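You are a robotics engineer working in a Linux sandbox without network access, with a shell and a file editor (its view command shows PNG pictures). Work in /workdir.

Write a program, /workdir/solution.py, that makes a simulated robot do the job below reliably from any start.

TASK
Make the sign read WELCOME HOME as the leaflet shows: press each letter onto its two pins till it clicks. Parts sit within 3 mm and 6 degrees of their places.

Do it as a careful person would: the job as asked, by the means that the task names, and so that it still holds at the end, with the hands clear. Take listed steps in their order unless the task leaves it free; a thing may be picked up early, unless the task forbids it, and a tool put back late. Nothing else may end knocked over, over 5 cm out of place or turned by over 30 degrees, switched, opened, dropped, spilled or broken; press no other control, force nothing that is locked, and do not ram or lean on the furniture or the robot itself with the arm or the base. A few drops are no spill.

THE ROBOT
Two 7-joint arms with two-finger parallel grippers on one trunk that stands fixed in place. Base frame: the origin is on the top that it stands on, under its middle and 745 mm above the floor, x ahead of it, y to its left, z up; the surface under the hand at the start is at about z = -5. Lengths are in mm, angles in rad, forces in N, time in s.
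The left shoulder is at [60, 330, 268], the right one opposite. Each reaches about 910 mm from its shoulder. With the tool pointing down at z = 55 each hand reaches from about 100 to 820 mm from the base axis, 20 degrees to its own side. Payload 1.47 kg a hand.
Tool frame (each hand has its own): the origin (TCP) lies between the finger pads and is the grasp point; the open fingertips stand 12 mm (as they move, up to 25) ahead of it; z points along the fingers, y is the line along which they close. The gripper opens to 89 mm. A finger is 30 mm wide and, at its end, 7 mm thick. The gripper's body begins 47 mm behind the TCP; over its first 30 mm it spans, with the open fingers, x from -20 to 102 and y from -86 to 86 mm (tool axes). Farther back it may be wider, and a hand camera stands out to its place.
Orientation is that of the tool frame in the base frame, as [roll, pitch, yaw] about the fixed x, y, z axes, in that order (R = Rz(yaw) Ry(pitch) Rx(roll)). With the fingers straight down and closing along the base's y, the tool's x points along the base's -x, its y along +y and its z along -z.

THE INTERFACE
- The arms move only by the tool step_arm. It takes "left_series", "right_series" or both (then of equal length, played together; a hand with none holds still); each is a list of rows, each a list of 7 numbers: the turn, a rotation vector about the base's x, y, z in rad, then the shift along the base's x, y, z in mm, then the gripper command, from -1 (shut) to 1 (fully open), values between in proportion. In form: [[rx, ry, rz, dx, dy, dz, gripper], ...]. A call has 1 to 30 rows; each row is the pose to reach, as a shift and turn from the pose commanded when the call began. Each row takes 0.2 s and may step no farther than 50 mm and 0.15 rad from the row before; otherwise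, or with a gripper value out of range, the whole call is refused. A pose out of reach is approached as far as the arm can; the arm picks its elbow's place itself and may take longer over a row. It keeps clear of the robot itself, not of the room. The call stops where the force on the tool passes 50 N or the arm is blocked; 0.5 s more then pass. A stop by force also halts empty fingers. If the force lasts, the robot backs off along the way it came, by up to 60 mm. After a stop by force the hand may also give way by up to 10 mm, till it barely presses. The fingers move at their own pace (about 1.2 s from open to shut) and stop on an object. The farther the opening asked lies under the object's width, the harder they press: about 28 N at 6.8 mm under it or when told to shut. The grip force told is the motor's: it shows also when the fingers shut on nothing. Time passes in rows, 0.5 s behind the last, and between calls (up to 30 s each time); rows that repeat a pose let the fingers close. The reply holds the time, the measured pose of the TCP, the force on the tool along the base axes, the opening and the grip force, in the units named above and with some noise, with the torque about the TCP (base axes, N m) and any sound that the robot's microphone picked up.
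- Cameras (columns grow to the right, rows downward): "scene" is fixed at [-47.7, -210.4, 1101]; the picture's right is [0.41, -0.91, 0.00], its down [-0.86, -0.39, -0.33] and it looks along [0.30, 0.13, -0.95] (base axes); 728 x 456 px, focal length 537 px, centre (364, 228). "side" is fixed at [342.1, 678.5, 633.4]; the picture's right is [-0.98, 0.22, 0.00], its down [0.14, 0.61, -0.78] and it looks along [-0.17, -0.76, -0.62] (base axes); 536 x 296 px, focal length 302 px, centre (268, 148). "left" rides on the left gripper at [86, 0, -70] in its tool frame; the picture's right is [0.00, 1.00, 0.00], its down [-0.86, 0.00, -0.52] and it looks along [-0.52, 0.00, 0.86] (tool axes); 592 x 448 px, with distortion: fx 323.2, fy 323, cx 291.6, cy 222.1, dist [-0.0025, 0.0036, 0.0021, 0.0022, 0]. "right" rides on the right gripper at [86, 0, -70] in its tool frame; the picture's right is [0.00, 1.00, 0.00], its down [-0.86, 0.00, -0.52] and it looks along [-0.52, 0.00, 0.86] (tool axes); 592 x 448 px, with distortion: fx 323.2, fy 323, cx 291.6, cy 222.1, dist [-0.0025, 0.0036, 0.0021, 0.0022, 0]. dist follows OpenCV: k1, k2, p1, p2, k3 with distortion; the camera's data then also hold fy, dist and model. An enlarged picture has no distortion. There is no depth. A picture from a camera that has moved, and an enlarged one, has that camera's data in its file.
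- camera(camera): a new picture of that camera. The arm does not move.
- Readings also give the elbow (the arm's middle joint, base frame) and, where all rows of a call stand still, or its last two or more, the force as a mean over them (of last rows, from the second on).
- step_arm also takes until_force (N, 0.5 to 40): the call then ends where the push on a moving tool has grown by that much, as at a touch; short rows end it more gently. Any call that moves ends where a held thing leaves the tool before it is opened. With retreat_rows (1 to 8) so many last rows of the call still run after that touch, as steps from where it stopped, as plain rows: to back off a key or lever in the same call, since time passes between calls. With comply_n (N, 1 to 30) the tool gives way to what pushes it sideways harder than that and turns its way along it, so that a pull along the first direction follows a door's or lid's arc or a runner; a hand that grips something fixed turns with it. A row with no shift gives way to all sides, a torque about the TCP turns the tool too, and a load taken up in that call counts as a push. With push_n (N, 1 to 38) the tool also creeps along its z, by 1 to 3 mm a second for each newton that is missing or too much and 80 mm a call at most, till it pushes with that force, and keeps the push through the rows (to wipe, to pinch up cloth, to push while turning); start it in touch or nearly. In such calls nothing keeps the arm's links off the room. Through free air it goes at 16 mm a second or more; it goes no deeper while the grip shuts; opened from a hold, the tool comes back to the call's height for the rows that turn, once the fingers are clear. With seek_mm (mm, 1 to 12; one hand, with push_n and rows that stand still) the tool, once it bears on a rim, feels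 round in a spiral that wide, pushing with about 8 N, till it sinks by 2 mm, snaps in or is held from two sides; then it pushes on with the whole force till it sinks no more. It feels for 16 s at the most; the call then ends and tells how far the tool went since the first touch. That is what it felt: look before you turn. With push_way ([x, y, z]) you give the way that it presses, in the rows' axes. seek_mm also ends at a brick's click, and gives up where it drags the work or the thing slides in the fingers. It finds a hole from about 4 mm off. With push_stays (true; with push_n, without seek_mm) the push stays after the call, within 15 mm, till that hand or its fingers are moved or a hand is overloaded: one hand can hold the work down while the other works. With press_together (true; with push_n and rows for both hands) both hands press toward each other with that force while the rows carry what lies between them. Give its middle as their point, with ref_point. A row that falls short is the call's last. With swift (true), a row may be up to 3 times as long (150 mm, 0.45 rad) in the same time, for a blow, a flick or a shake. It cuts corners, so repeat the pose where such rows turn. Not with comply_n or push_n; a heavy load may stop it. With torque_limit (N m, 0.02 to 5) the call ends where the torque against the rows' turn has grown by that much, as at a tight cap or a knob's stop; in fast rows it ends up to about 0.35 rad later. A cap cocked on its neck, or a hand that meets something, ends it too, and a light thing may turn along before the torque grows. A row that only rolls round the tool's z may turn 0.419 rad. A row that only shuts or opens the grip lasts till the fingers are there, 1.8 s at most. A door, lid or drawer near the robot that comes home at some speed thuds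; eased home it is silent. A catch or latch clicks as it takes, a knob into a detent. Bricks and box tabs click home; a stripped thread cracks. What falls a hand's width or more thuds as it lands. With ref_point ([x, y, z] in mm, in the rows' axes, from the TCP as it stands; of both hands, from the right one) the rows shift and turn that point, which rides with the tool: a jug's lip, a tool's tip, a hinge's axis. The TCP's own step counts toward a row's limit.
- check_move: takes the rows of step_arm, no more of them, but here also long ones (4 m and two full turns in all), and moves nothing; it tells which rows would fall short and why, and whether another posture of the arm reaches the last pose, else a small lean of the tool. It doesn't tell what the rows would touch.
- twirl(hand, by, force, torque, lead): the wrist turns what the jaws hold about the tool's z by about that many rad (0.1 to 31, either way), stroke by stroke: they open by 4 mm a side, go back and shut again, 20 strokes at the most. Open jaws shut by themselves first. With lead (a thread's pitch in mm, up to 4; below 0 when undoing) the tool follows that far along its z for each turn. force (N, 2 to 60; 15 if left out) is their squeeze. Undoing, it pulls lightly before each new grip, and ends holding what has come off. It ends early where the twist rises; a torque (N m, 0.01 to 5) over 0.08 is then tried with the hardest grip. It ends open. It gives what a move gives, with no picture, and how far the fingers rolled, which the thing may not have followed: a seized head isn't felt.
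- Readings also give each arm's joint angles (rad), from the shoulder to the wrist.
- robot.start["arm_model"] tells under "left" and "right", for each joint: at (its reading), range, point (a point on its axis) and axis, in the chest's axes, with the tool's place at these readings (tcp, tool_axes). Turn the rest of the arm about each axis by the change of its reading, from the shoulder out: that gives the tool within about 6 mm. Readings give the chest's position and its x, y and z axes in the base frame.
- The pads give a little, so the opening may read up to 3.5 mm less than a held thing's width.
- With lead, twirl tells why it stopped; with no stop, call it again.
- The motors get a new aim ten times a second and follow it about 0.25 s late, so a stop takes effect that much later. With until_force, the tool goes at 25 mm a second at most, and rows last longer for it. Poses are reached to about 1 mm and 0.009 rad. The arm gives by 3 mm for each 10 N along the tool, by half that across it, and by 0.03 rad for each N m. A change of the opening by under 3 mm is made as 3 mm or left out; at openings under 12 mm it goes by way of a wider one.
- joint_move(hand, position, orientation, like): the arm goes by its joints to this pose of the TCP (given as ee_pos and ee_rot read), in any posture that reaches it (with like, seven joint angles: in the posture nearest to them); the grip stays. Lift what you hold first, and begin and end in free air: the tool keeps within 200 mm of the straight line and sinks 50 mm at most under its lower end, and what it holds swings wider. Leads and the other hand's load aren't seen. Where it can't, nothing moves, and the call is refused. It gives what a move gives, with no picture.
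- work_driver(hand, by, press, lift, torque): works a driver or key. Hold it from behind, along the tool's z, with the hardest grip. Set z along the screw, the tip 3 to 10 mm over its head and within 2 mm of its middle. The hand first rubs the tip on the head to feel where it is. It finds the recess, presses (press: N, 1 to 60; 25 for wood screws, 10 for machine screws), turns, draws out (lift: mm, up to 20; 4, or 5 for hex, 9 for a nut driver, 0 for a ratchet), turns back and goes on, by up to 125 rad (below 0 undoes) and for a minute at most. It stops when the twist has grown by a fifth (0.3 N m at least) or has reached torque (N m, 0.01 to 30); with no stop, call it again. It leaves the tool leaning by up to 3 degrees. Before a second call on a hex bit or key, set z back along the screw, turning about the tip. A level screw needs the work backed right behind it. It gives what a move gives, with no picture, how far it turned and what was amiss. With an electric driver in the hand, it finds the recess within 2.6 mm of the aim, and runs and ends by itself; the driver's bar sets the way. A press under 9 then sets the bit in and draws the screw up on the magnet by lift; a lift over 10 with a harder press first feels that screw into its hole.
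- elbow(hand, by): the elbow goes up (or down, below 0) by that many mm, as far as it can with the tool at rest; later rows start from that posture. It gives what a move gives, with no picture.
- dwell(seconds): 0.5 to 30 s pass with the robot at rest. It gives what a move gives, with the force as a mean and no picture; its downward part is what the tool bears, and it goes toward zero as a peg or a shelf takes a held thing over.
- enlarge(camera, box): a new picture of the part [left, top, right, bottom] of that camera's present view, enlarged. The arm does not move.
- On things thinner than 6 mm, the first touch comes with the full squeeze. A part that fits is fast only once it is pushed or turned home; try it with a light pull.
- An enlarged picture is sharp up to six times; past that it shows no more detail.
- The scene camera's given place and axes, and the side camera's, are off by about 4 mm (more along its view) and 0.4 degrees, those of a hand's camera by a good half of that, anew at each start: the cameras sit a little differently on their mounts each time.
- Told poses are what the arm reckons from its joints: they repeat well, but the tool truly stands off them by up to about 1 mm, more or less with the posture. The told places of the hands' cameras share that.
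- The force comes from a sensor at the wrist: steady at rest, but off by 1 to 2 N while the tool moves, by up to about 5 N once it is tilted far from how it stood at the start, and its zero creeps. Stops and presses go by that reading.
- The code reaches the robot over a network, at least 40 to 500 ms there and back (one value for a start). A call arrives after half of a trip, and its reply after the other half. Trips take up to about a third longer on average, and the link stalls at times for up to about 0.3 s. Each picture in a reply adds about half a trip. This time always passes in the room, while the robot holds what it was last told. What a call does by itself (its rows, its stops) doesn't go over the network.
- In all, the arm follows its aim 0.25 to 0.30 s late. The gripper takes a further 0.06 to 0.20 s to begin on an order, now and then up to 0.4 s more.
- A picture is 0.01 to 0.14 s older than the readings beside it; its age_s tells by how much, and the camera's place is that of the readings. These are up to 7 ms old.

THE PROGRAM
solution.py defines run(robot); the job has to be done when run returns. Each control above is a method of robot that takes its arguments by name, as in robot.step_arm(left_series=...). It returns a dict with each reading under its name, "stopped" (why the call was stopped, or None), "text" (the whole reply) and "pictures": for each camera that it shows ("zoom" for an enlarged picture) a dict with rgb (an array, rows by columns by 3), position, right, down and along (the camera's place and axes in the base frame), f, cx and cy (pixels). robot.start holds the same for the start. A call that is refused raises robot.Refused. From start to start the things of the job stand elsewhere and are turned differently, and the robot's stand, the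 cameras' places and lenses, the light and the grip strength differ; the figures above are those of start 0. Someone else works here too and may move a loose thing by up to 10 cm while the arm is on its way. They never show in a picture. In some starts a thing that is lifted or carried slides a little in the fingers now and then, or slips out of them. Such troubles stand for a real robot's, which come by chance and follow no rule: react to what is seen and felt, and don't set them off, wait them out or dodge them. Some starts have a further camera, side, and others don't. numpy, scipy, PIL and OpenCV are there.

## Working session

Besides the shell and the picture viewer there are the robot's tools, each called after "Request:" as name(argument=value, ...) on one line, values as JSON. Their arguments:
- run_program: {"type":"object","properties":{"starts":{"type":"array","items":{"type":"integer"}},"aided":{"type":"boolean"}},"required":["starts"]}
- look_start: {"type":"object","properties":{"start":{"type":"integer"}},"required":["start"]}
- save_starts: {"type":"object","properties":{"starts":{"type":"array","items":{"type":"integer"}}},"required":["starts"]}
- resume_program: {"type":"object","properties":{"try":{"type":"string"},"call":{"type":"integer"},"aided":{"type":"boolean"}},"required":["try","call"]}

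Start 0 reads:
time_s: 0.0
left_ee_pos: [370.1, 128.0, 315.7]
left_ee_rot: [-3.141, 0.0, 3.141]
left_wrist_force: [0.0, 0.0, 0.0]
left_torque: [0.0, 0.0, 0.0]
left_grip_width: 88.8
left_finger_force: 0.0
left_joint angles: [1.023, -0.401, -0.367, 2.154, -0.143, 1.367, -2.428]
left_elbow: [39.9, 399.2, 556.9]
right_ee_pos: [513.3, -293.4, 259.3]
right_ee_rot: [3.141, -0.002, -3.142]
right_wrist_force: [0.0, 0.0, 0.0]
right_torque: [0.0, 0.0, 0.0]
right_grip_width: 88.8
right_finger_force: 0.0
right_joint angles: [1.702, -0.625, -1.33, 1.988, -0.618, 1.37, -2.576]
right_elbow: [131.9, -483.0, 513.0]
chest position: [-0.1, 0.1, 268.0]
chest axes: [[1.0, 0.0001, 0.0], [-0.0001, 1.0, 0.0], [0.0, 0.0, 1.0]]
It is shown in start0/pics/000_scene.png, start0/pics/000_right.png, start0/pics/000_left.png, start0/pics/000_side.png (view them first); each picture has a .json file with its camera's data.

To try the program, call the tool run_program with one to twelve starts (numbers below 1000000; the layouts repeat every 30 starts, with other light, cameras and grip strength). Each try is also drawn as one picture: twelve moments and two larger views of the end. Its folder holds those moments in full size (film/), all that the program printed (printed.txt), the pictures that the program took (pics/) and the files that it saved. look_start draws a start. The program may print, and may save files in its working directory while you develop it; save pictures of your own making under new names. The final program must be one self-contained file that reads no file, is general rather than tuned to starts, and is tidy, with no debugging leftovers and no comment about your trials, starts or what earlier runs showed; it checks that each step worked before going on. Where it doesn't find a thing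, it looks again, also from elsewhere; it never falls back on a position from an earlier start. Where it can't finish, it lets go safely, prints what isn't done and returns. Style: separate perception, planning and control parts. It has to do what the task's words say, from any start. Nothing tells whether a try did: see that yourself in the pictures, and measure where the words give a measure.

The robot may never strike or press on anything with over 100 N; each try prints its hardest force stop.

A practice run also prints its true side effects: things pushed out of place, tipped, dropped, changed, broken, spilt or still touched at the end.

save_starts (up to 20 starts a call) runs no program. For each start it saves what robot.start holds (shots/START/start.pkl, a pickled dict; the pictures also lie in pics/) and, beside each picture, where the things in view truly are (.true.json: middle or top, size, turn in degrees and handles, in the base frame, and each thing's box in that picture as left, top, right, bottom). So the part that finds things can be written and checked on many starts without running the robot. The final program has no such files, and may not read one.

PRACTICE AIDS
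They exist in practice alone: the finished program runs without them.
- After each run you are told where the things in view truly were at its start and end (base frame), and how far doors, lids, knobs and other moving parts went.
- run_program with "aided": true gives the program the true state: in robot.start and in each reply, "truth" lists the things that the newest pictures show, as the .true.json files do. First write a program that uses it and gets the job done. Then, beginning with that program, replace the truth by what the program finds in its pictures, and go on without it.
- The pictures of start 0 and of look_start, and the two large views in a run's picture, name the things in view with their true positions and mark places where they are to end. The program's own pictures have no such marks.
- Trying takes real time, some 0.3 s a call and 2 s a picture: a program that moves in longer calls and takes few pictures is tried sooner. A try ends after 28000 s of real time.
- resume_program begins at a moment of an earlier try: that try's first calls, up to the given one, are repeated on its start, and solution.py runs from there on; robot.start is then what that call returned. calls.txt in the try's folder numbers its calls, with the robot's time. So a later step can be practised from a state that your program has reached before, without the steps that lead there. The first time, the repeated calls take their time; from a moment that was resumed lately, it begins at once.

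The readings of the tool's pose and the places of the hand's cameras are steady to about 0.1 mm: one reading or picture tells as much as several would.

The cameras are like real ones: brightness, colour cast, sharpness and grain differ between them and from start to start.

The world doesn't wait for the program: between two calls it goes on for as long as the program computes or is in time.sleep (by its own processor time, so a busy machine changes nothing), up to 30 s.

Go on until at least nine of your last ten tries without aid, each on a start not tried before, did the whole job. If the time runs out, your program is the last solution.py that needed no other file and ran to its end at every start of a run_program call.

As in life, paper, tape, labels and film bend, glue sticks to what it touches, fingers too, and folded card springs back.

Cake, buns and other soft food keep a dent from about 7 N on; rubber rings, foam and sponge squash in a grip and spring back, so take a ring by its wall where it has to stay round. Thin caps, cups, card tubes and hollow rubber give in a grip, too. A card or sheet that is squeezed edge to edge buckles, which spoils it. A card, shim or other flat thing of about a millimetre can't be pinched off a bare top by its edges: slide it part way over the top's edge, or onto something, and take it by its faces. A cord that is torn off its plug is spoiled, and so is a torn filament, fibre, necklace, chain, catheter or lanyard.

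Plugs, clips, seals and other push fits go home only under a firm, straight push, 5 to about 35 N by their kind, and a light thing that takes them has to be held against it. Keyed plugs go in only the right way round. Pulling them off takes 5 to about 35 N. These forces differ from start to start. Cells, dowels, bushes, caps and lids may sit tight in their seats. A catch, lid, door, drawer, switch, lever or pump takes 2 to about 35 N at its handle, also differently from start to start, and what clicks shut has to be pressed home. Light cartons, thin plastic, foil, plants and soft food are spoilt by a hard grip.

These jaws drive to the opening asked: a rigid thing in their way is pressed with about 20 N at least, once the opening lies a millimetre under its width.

```bash
cd /workdir; ls -laR . | head -50; cat start0/pics/*.json; nproc; free -g; python3 -c "import cv2, scipy, numpy; print(cv2.__version__, scipy.__version__, numpy.__version__)"
```

```text
.:
total 16
drwxr-xr-x  4 agent agent 4096 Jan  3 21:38 .
drwxr-xr-x 22 root  root  4096 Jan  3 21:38 ..
drwxr-xr-x  2 agent agent 4096 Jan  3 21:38 pics
drwxr-xr-x  3 agent agent 4096 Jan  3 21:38 start0

./pics:
total 8
drwxr-xr-x 2 agent agent 4096 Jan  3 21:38 .
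drwxr-xr-x 4 agent agent 4096 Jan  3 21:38 ..

./start0:
total 12
drwxr-xr-x 3 agent agent 4096 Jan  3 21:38 .
drwxr-xr-x 4 agent agent 4096 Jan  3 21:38 ..
drwxr-xr-x 2 agent agent 4096 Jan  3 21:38 pics

./start0/pics:
total 1580
drwxr-xr-x 2 agent agent   4096 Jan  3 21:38 .
drwxr-xr-x 3 agent agent   4096 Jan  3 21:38 ..
-rw-r--r-- 1 agent agent    271 Jan  1  1970 000_left.json
-rw-r--r-- 1 agent agent 390055 Jan  1  1970 000_left.png
-rw-r--r-- 1 agent agent    273 Jan  1  1970 000_right.json
-rw-r--r-- 1 agent agent 364019 Jan  1  1970 000_right.png
-rw-r--r-- 1 agent agent    196 Jan  1  1970 000_scene.json
-rw-r--r-- 1 agent agent 548595 Jan  1  1970 000_scene.png
-rw-r--r-- 1 agent agent    195 Jan  1  1970 000_side.json
-rw-r--r-- 1 agent agent 285412 Jan  1  1970 000_side.png
{"position": [285.2, 128.5, 386.1], "right": [0.0008, 1.0, 0.0003], "down": [0.8574, -0.0008, 0.5147], "along": [0.5147, -0.0002, -0.8574], "f": 323.2, "cx": 291.6, "cy": 222.1, "fy": 323.0, "dist": [-0.0025, 0.0036, 0.0021, 0.0022, 0], "model": "radial", "age_s": 0.029}{"position": [427.8, -294.1, 330.1], "right": [0.0006, 1.0, -0.0001], "down": [0.8579, -0.0004, 0.5137], "along": [0.5137, -0.0005, -0.8579], "f": 323.2, "cx": 291.6, "cy": 222.1, "fy": 323.0, "dist": [-0.0025, 0.0036, 0.0021, 0.0022, 0], "model": "radial", "age_s": 0.028}{"position": [-47.7, -210.4, 1101.0], "right": [0.4105, -0.9119, 0.0], "down": [-0.8621, -0.3881, -0.3257], "along": [0.297, 0.1337, -0.9455], "f": 537.1, "cx": 364.0, "cy": 228.0, "age_s": 0.023}{"position": [342.1, 678.5, 633.4], "right": [-0.9761, 0.2172, 0.0], "down": [0.1351, 0.6069, -0.7832], "along": [-0.1701, -0.7645, -0.6218], "f": 301.6, "cx": 268.0, "cy": 148.0, "age_s": 0.042}2
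               total        used        free      shared  buff/cache   available
Mem:               3           0           3           0           0           3
Swap:              0           0           0
4.12.0 1.16.1 2.3.5
```

View /workdir/start0/pics/000_scene.png

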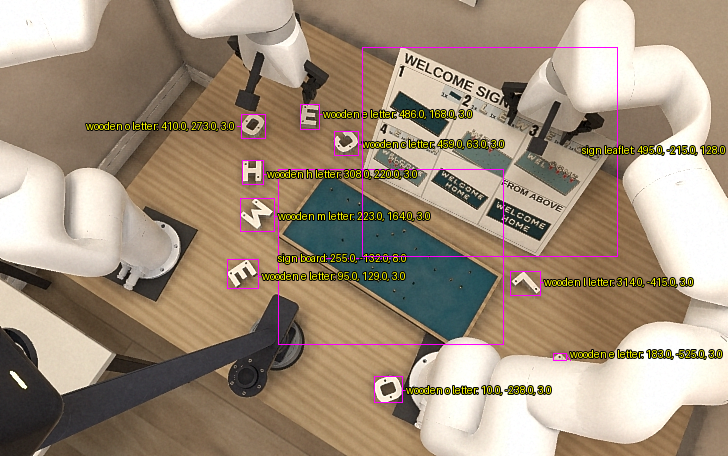

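View /workdir/start0/pics/000_right.png

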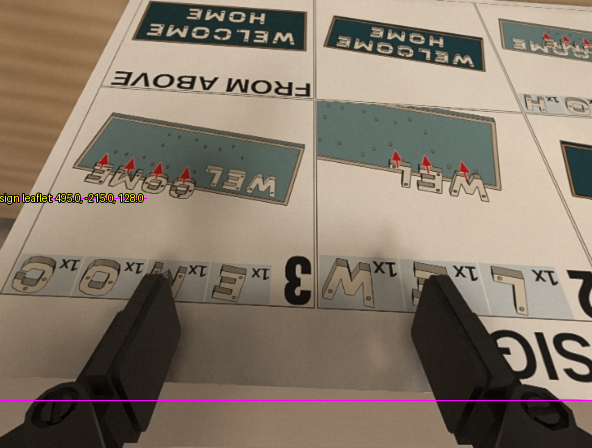

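View /workdir/start0/pics/000_left.png

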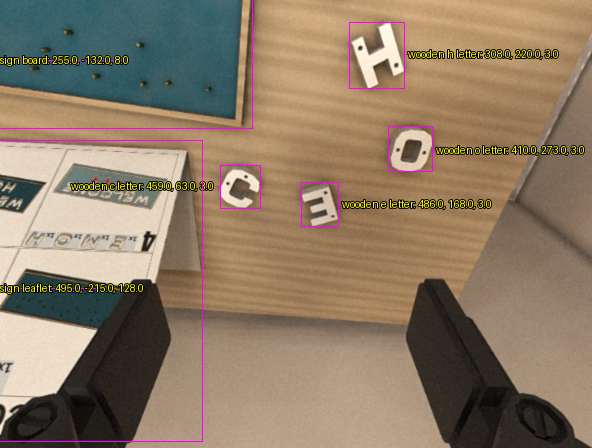

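View /workdir/start0/pics/000_side.png

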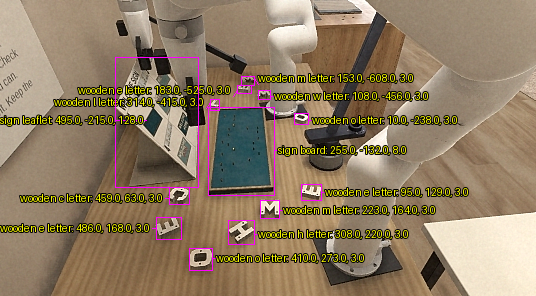

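Request:
save_starts(starts=[0,1,2,3,4,5,6,7,8,9,10,11,12,13,14,15,16,17,18,19])

```text
shots/0: start.pkl, pics/000_scene.true.json, pics/000_right.true.json, pics/000_left.true.json, pics/000_side.true.json
shots/1: start.pkl, pics/000_scene.true.json, pics/000_right.true.json, pics/000_left.true.json, pics/000_side.true.json
shots/2: start.pkl, pics/000_scene.true.json, pics/000_right.true.json, pics/000_left.true.json, pics/000_side.true.json
shots/3: start.pkl, pics/000_scene.true.json, pics/000_right.true.json, pics/000_left.true.json, pics/000_side.true.json
shots/4: start.pkl, pics/000_scene.true.json, pics/000_right.true.json, pics/000_left.true.json, pics/000_side.true.json
shots/5: start.pkl, pics/000_scene.true.json, pics/000_right.true.json, pics/000_left.true.json, pics/000_side.true.json
shots/6: start.pkl, pics/000_scene.true.json, pics/000_right.true.json, pics/000_left.true.json, pics/000_side.true.json
shots/7: start.pkl, pics/000_scene.true.json, pics/000_right.true.json, pics/000_left.true.json, pics/000_side.true.json
shots/8: start.pkl, pics/000_scene.true.json, pics/000_right.true.json, pics/000_left.true.json, pics/000_side.true.json
shots/9: start.pkl, pics/000_scene.true.json, pics/000_right.true.json, pics/000_left.true.json, pics/000_side.true.json
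shots/10: start.pkl, pics/000_scene.true.json, pics/000_right.true.json, pics/000_left.true.json, pics/000_side.true.json
shots/11: start.pkl, pics/000_scene.true.json, pics/000_right.true.json, pics/000_left.true.json, pics/000_side.true.json
shots/12: start.pkl, pics/000_scene.true.json, pics/000_right.true.json, pics/000_left.true.json, pics/000_side.true.json
shots/13: start.pkl, pics/000_scene.true.json, pics/000_right.true.json, pics/000_left.true.json, pics/000_side.true.json
shots/14: start.pkl, pics/000_scene.true.json, pics/000_right.true.json, pics/000_left.true.json, pics/000_side.true.json
shots/15: start.pkl, pics/000_scene.true.json, pics/000_right.true.json, pics/000_left.true.json, pics/000_side.true.json
shots/16: start.pkl, pics/000_scene.true.json, pics/000_right.true.json, pics/000_left.true.json, pics/000_side.true.json
shots/17: start.pkl, pics/000_scene.true.json, pics/000_right.true.json, pics/000_left.true.json, pics/000_side.true.json
shots/18: start.pkl, pics/000_scene.true.json, pics/000_right.true.json, pics/000_left.true.json, pics/000_side.true.json
shots/19: start.pkl, pics/000_scene.true.json, pics/000_right.true.json, pics/000_left.true.json, pics/000_side.true.json
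```

Request:
save_starts(starts=[20,21,22,23,24,25,26,27,28,29])

```text
shots/20: start.pkl, pics/000_scene.true.json, pics/000_right.true.json, pics/000_left.true.json, pics/000_side.true.json
shots/21: start.pkl, pics/000_scene.true.json, pics/000_right.true.json, pics/000_left.true.json, pics/000_side.true.json
shots/22: start.pkl, pics/000_scene.true.json, pics/000_right.true.json, pics/000_left.true.json, pics/000_side.true.json
shots/23: start.pkl, pics/000_scene.true.json, pics/000_right.true.json, pics/000_left.true.json, pics/000_side.true.json
shots/24: start.pkl, pics/000_scene.true.json, pics/000_right.true.json, pics/000_left.true.json, pics/000_side.true.json
shots/25: start.pkl, pics/000_scene.true.json, pics/000_right.true.json, pics/000_left.true.json, pics/000_side.true.json
shots/26: start.pkl, pics/000_scene.true.json, pics/000_right.true.json, pics/000_left.true.json, pics/000_side.true.json
shots/27: start.pkl, pics/000_scene.true.json, pics/000_right.true.json, pics/000_left.true.json, pics/000_side.true.json
shots/28: start.pkl, pics/000_scene.true.json, pics/000_right.true.json, pics/000_left.true.json, pics/000_side.true.json
shots/29: start.pkl, pics/000_scene.true.json, pics/000_right.true.json, pics/000_left.true.json, pics/000_side.true.json
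```

```bash
cd /workdir; ls shots/0/pics; cat shots/0/pics/000_side.true.json; python3 -c "
import pickle
d=pickle.load(open('shots/0/start.pkl','rb'))
for k,v in d.items():
    if k!='pictures': print(k,':',v)
for k,v in d['pictures'].items():
    print(k,{a:(b if a!='rgb' else b.shape) for a,b in v.items()})
"
```

```text
000_left.json
000_left.png
000_left.true.json
000_right.json
000_right.png
000_right.true.json
000_scene.json
000_scene.png
000_scene.true.json
000_side.json
000_side.png
000_side.true.json
{"time_s": 0.0, "things": [{"name": "sign board", "centre": [255.0, -132.0, 8.0], "size": [440.0, 184.0, 26.0], "yaw": -99.0, "tilt": 0, "foot_top_z": [-5.0, 21.0], "box": [208, 107, 274, 195]}, {"name": "wooden w letter", "centre": [108.0, -456.0, 3.0], "size": [58.0, 50.0, 16.0], "yaw": -4.0, "tilt": 0, "foot_top_z": [-5.0, 11.0], "box": [258, 90, 270, 99]}, {"name": "wooden e letter", "centre": [95.0, 129.0, 3.0], "size": [36.0, 50.0, 16.0], "yaw": -120.0, "tilt": 0, "foot_top_z": [-5.0, 11.0], "box": [301, 184, 321, 200]}, {"name": "wooden l letter", "centre": [314.0, -415.0, 3.0], "size": [34.0, 50.0, 16.0], "yaw": 153.0, "tilt": 0, "foot_top_z": [-5.0, 11.0], "box": [210, 99, 219, 110]}, {"name": "wooden c letter", "centre": [459.0, 63.0, 3.0], "size": [44.0, 50.0, 16.0], "yaw": 61.0, "tilt": 0, "foot_top_z": [-5.0, 11.0], "box": [169, 187, 189, 204]}, {"name": "wooden o letter", "centre": [10.0, -238.0, 3.0], "size": [44.0, 50.0, 16.0], "yaw": -136.0, "tilt": 0, "foot_top_z": [-5.0, 11.0], "box": [294, 113, 308, 124]}, {"name": "wooden m letter", "centre": [223.0, 164.0, 3.0], "size": [50.0, 50.0, 16.0], "yaw": 166.0, "tilt": 0, "foot_top_z": [-5.0, 11.0], "box": [260, 200, 279, 218]}, {"name": "wooden e letter", "centre": [183.0, -525.0, 3.0], "size": [36.0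, 50.0, 16.0], "yaw": -116.0, "tilt": 0, "foot_top_z": [-5.0, 11.0], "box": [237, 85, 251, 93]}, {"name": "wooden h letter", "centre": [308.0, 220.0, 3.0], "size": [40.0, 50.0, 16.0], "yaw": 116.0, "tilt": 0, "foot_top_z": [-5.0, 11.0], "box": [228, 220, 254, 244]}, {"name": "wooden o letter", "centre": [410.0, 273.0, 3.0], "size": [44.0, 50.0, 16.0], "yaw": -96.0, "tilt": 0, "foot_top_z": [-5.0, 11.0], "box": [189, 248, 212, 270]}, {"name": "wooden m letter", "centre": [153.0, -608.0, 3.0], "size": [50.0, 50.0, 16.0], "yaw": -175.0, "tilt": 0, "foot_top_z": [-5.0, 11.0], "box": [241, 76, 254, 85]}, {"name": "wooden e letter", "centre": [486.0, 168.0, 3.0], "size": [36.0, 50.0, 16.0], "yaw": -72.0, "tilt": 0, "foot_top_z": [-5.0, 11.0], "box": [156, 217, 181, 239]}, {"name": "sign leaflet", "centre": [495.0, -215.0, 128.0], "size": [420.0, 193.0, 265.0], "yaw": -93.0, "tilt": 0, "foot_top_z": [-5.0, 260.0], "box": [115, 57, 198, 187]}]}stopped : None
text : time_s: 0.0
left_ee_pos: [370.1, 128.0, 315.7]
left_ee_rot: [-3.141, 0.0, 3.141]
left_wrist_force: [0.0, 0.0, 0.0]
left_torque: [0.0, 0.0, 0.0]
left_grip_width: 88.8
left_finger_force: 0.0
left_joint angles: [1.023, -0.401, -0.367, 2.154, -0.143, 1.367, -2.428]
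left_elbow: [39.9, 399.2, 556.9]
right_ee_pos: [513.3, -293.4, 259.3]
right_ee_rot: [3.141, -0.002, -3.142]
right_wrist_force: [0.0, 0.0, 0.0]
right_torque: [0.0, 0.0, 0.0]
right_grip_width: 88.8
right_finger_force: 0.0
right_joint angles: [1.702, -0.625, -1.33, 1.988, -0.618, 1.37, -2.576]
right_elbow: [131.9, -483.0, 513.0]
chest position: [-0.1, 0.1, 268.0]
chest axes: [[1.0, 0.0001, 0.0], [-0.0001, 1.0, 0.0], [0.0, 0.0, 1.0]]
time_s : 0.0
left_ee_pos : [370.1, 128.0, 315.7]
left_ee_rot : [-3.141, 0.0, 3.141]
left_wrist_force : [0.0, 0.0, 0.0]
left_torque : [0.0, 0.0, 0.0]
left_grip_width : 88.8
left_finger_force : 0.0
left_joint angles : [1.023, -0.401, -0.367, 2.154, -0.143, 1.367, -2.428]
left_elbow : [39.9, 399.2, 556.9]
right_ee_pos : [513.3, -293.4, 259.3]
right_ee_rot : [3.141, -0.002, -3.142]
right_wrist_force : [0.0, 0.0, 0.0]
right_torque : [0.0, 0.0, 0.0]
right_grip_width : 88.8
right_finger_force : 0.0
right_joint angles : [1.702, -0.625, -1.33, 1.988, -0.618, 1.37, -2.576]
right_elbow : [131.9, -483.0, 513.0]
chest position : [-0.1, 0.1, 268.0]
chest axes : [[1.0, 0.0001, 0.0], [-0.0001, 1.0, 0.0], [0.0, 0.0, 1.0]]
arm_model : {'left': {'at': [1.02294, -0.40125, -0.366, 2.15443, -0.14312, 1.36694, -2.42845], 'range': [[-3.05433, 3.05433], [-2.02458, 2.05949], [-3.05433, 3.05433], [-0.05236, 3.15905], [-3.05433, 3.05433], [-1.65806, 3.10669], [-3.05433, 3.05433]], 'point': [[60.0, 330.0, 0.0], [60.0, 330.0, 0.0], [0.4, 427.7, 269.8], [39.9, 398.9, 288.9], [312.6, 177.7, 294.5], [312.6, 177.7, 294.5], [370.1, 128.1, 197.5]], 'axis': [[0.0, 0.0, -1.0], [0.8536, 0.5209, 0.0], [0.2034, -0.3333, -0.9206], [0.6255, 0.7676, -0.1397], [-0.7407, 0.6405, 0.203], [0.6541, 0.7564, 0.0], [0.0004, -0.0003, 1.0]], 'slides': [False, False, False, False, False, False, False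], 'tcp': [370.0, 128.1, 47.7], 'tool_axes': [[-1.0, -0.0002, 0.0004], [-0.0002, 1.0, 0.0003], [-0.0004, 0.0003, -1.0]]}, 'right': {'at': [1.70082, -0.62448, -1.32994, 1.98776, -0.6175, 1.36956, -2.57628], 'range': [[-3.05433, 3.05433], [-2.02458, 2.05949], [-3.05433, 3.05433], [-0.05236, 3.15905], [-3.05433, 3.05433], [-1.65806, 3.10669], [-3.05433, 3.05433]], 'point': [[60.0, -330.0, 0.0], [60.0, -330.0, 0.0], [82.2, -499.8, 237.8], [131.5, -483.2, 245.1], [449.4, -334.3, 238.1], [449.4, -334.3, 238.1], [513.4, -293.5, 141.0]], 'axis': [[0.0, 0.0, 1.0], [-0.9916, -0.1297, 0.0], [0.0758, -0.5797, 0.8113], [-0.3388, 0.7503, 0.5677], [0.8268, 0.5254, -0.201], [-0.5362, 0.8441, 0.0007], [-0.0014, 0.0, -1.0]], 'slides': [False, False, False, False, False, False, False], 'tcp': [513.2, -293.6, -8.8], 'tool_axes': [[-1.0, -0.0006, 0.0014], [-0.0006, 1.0, 0.0], [-0.0014, 0.0, -1.0]]}}
scene {'position': array([ -47.7, -210.4, 1101. ]), 'right': array([ 0.4105, -0.9119,  0.    ]), 'down': array([-0.8621, -0.3881, -0.3257]), 'along': array([ 0.297 ,  0.1337, -0.9455]), 'f': 537.1, 'cx': 364.0, 'cy': 228.0, 'age_s': 0.023, 'rgb': (456, 728, 3)}
right {'position': array([ 427.8, -294.1,  330.1]), 'right': array([ 6.e-04,  1.e+00, -1.e-04]), 'down': array([ 8.579e-01, -4.000e-04,  5.137e-01]), 'along': array([ 5.137e-01, -5.000e-04, -8.579e-01]), 'f': 323.2, 'cx': 291.6, 'cy': 222.1, 'fy': 323.0, 'dist': array([-0.0025,  0.0036,  0.0021,  0.0022,  0.    ]), 'model': 'radial', 'age_s': 0.028, 'rgb': (448, 592, 3)}
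left {'position': array([285.2, 128.5, 386.1]), 'right': array([8.e-04, 1.e+00, 3.e-04]), 'down': array([ 8.574e-01, -8.000e-04,  5.147e-01]), 'along': array([ 5.147e-01, -2.000e-04, -8.574e-01]), 'f': 323.2, 'cx': 291.6, 'cy': 222.1, 'fy': 323.0, 'dist': array([-0.0025,  0.0036,  0.0021,  0.0022,  0.    ]), 'model': 'radial', 'age_s': 0.029, 'rgb': (448, 592, 3)}
side {'position': array([342.1, 678.5, 633.4]), 'right': array([-0.9761,  0.2172,  0.    ]), 'down': array([ 0.1351,  0.6069, -0.7832]), 'along': array([-0.1701, -0.7645, -0.6218]), 'f': 301.6, 'cx': 268.0, 'cy': 148.0, 'age_s': 0.042, 'rgb': (296, 536, 3)}
```

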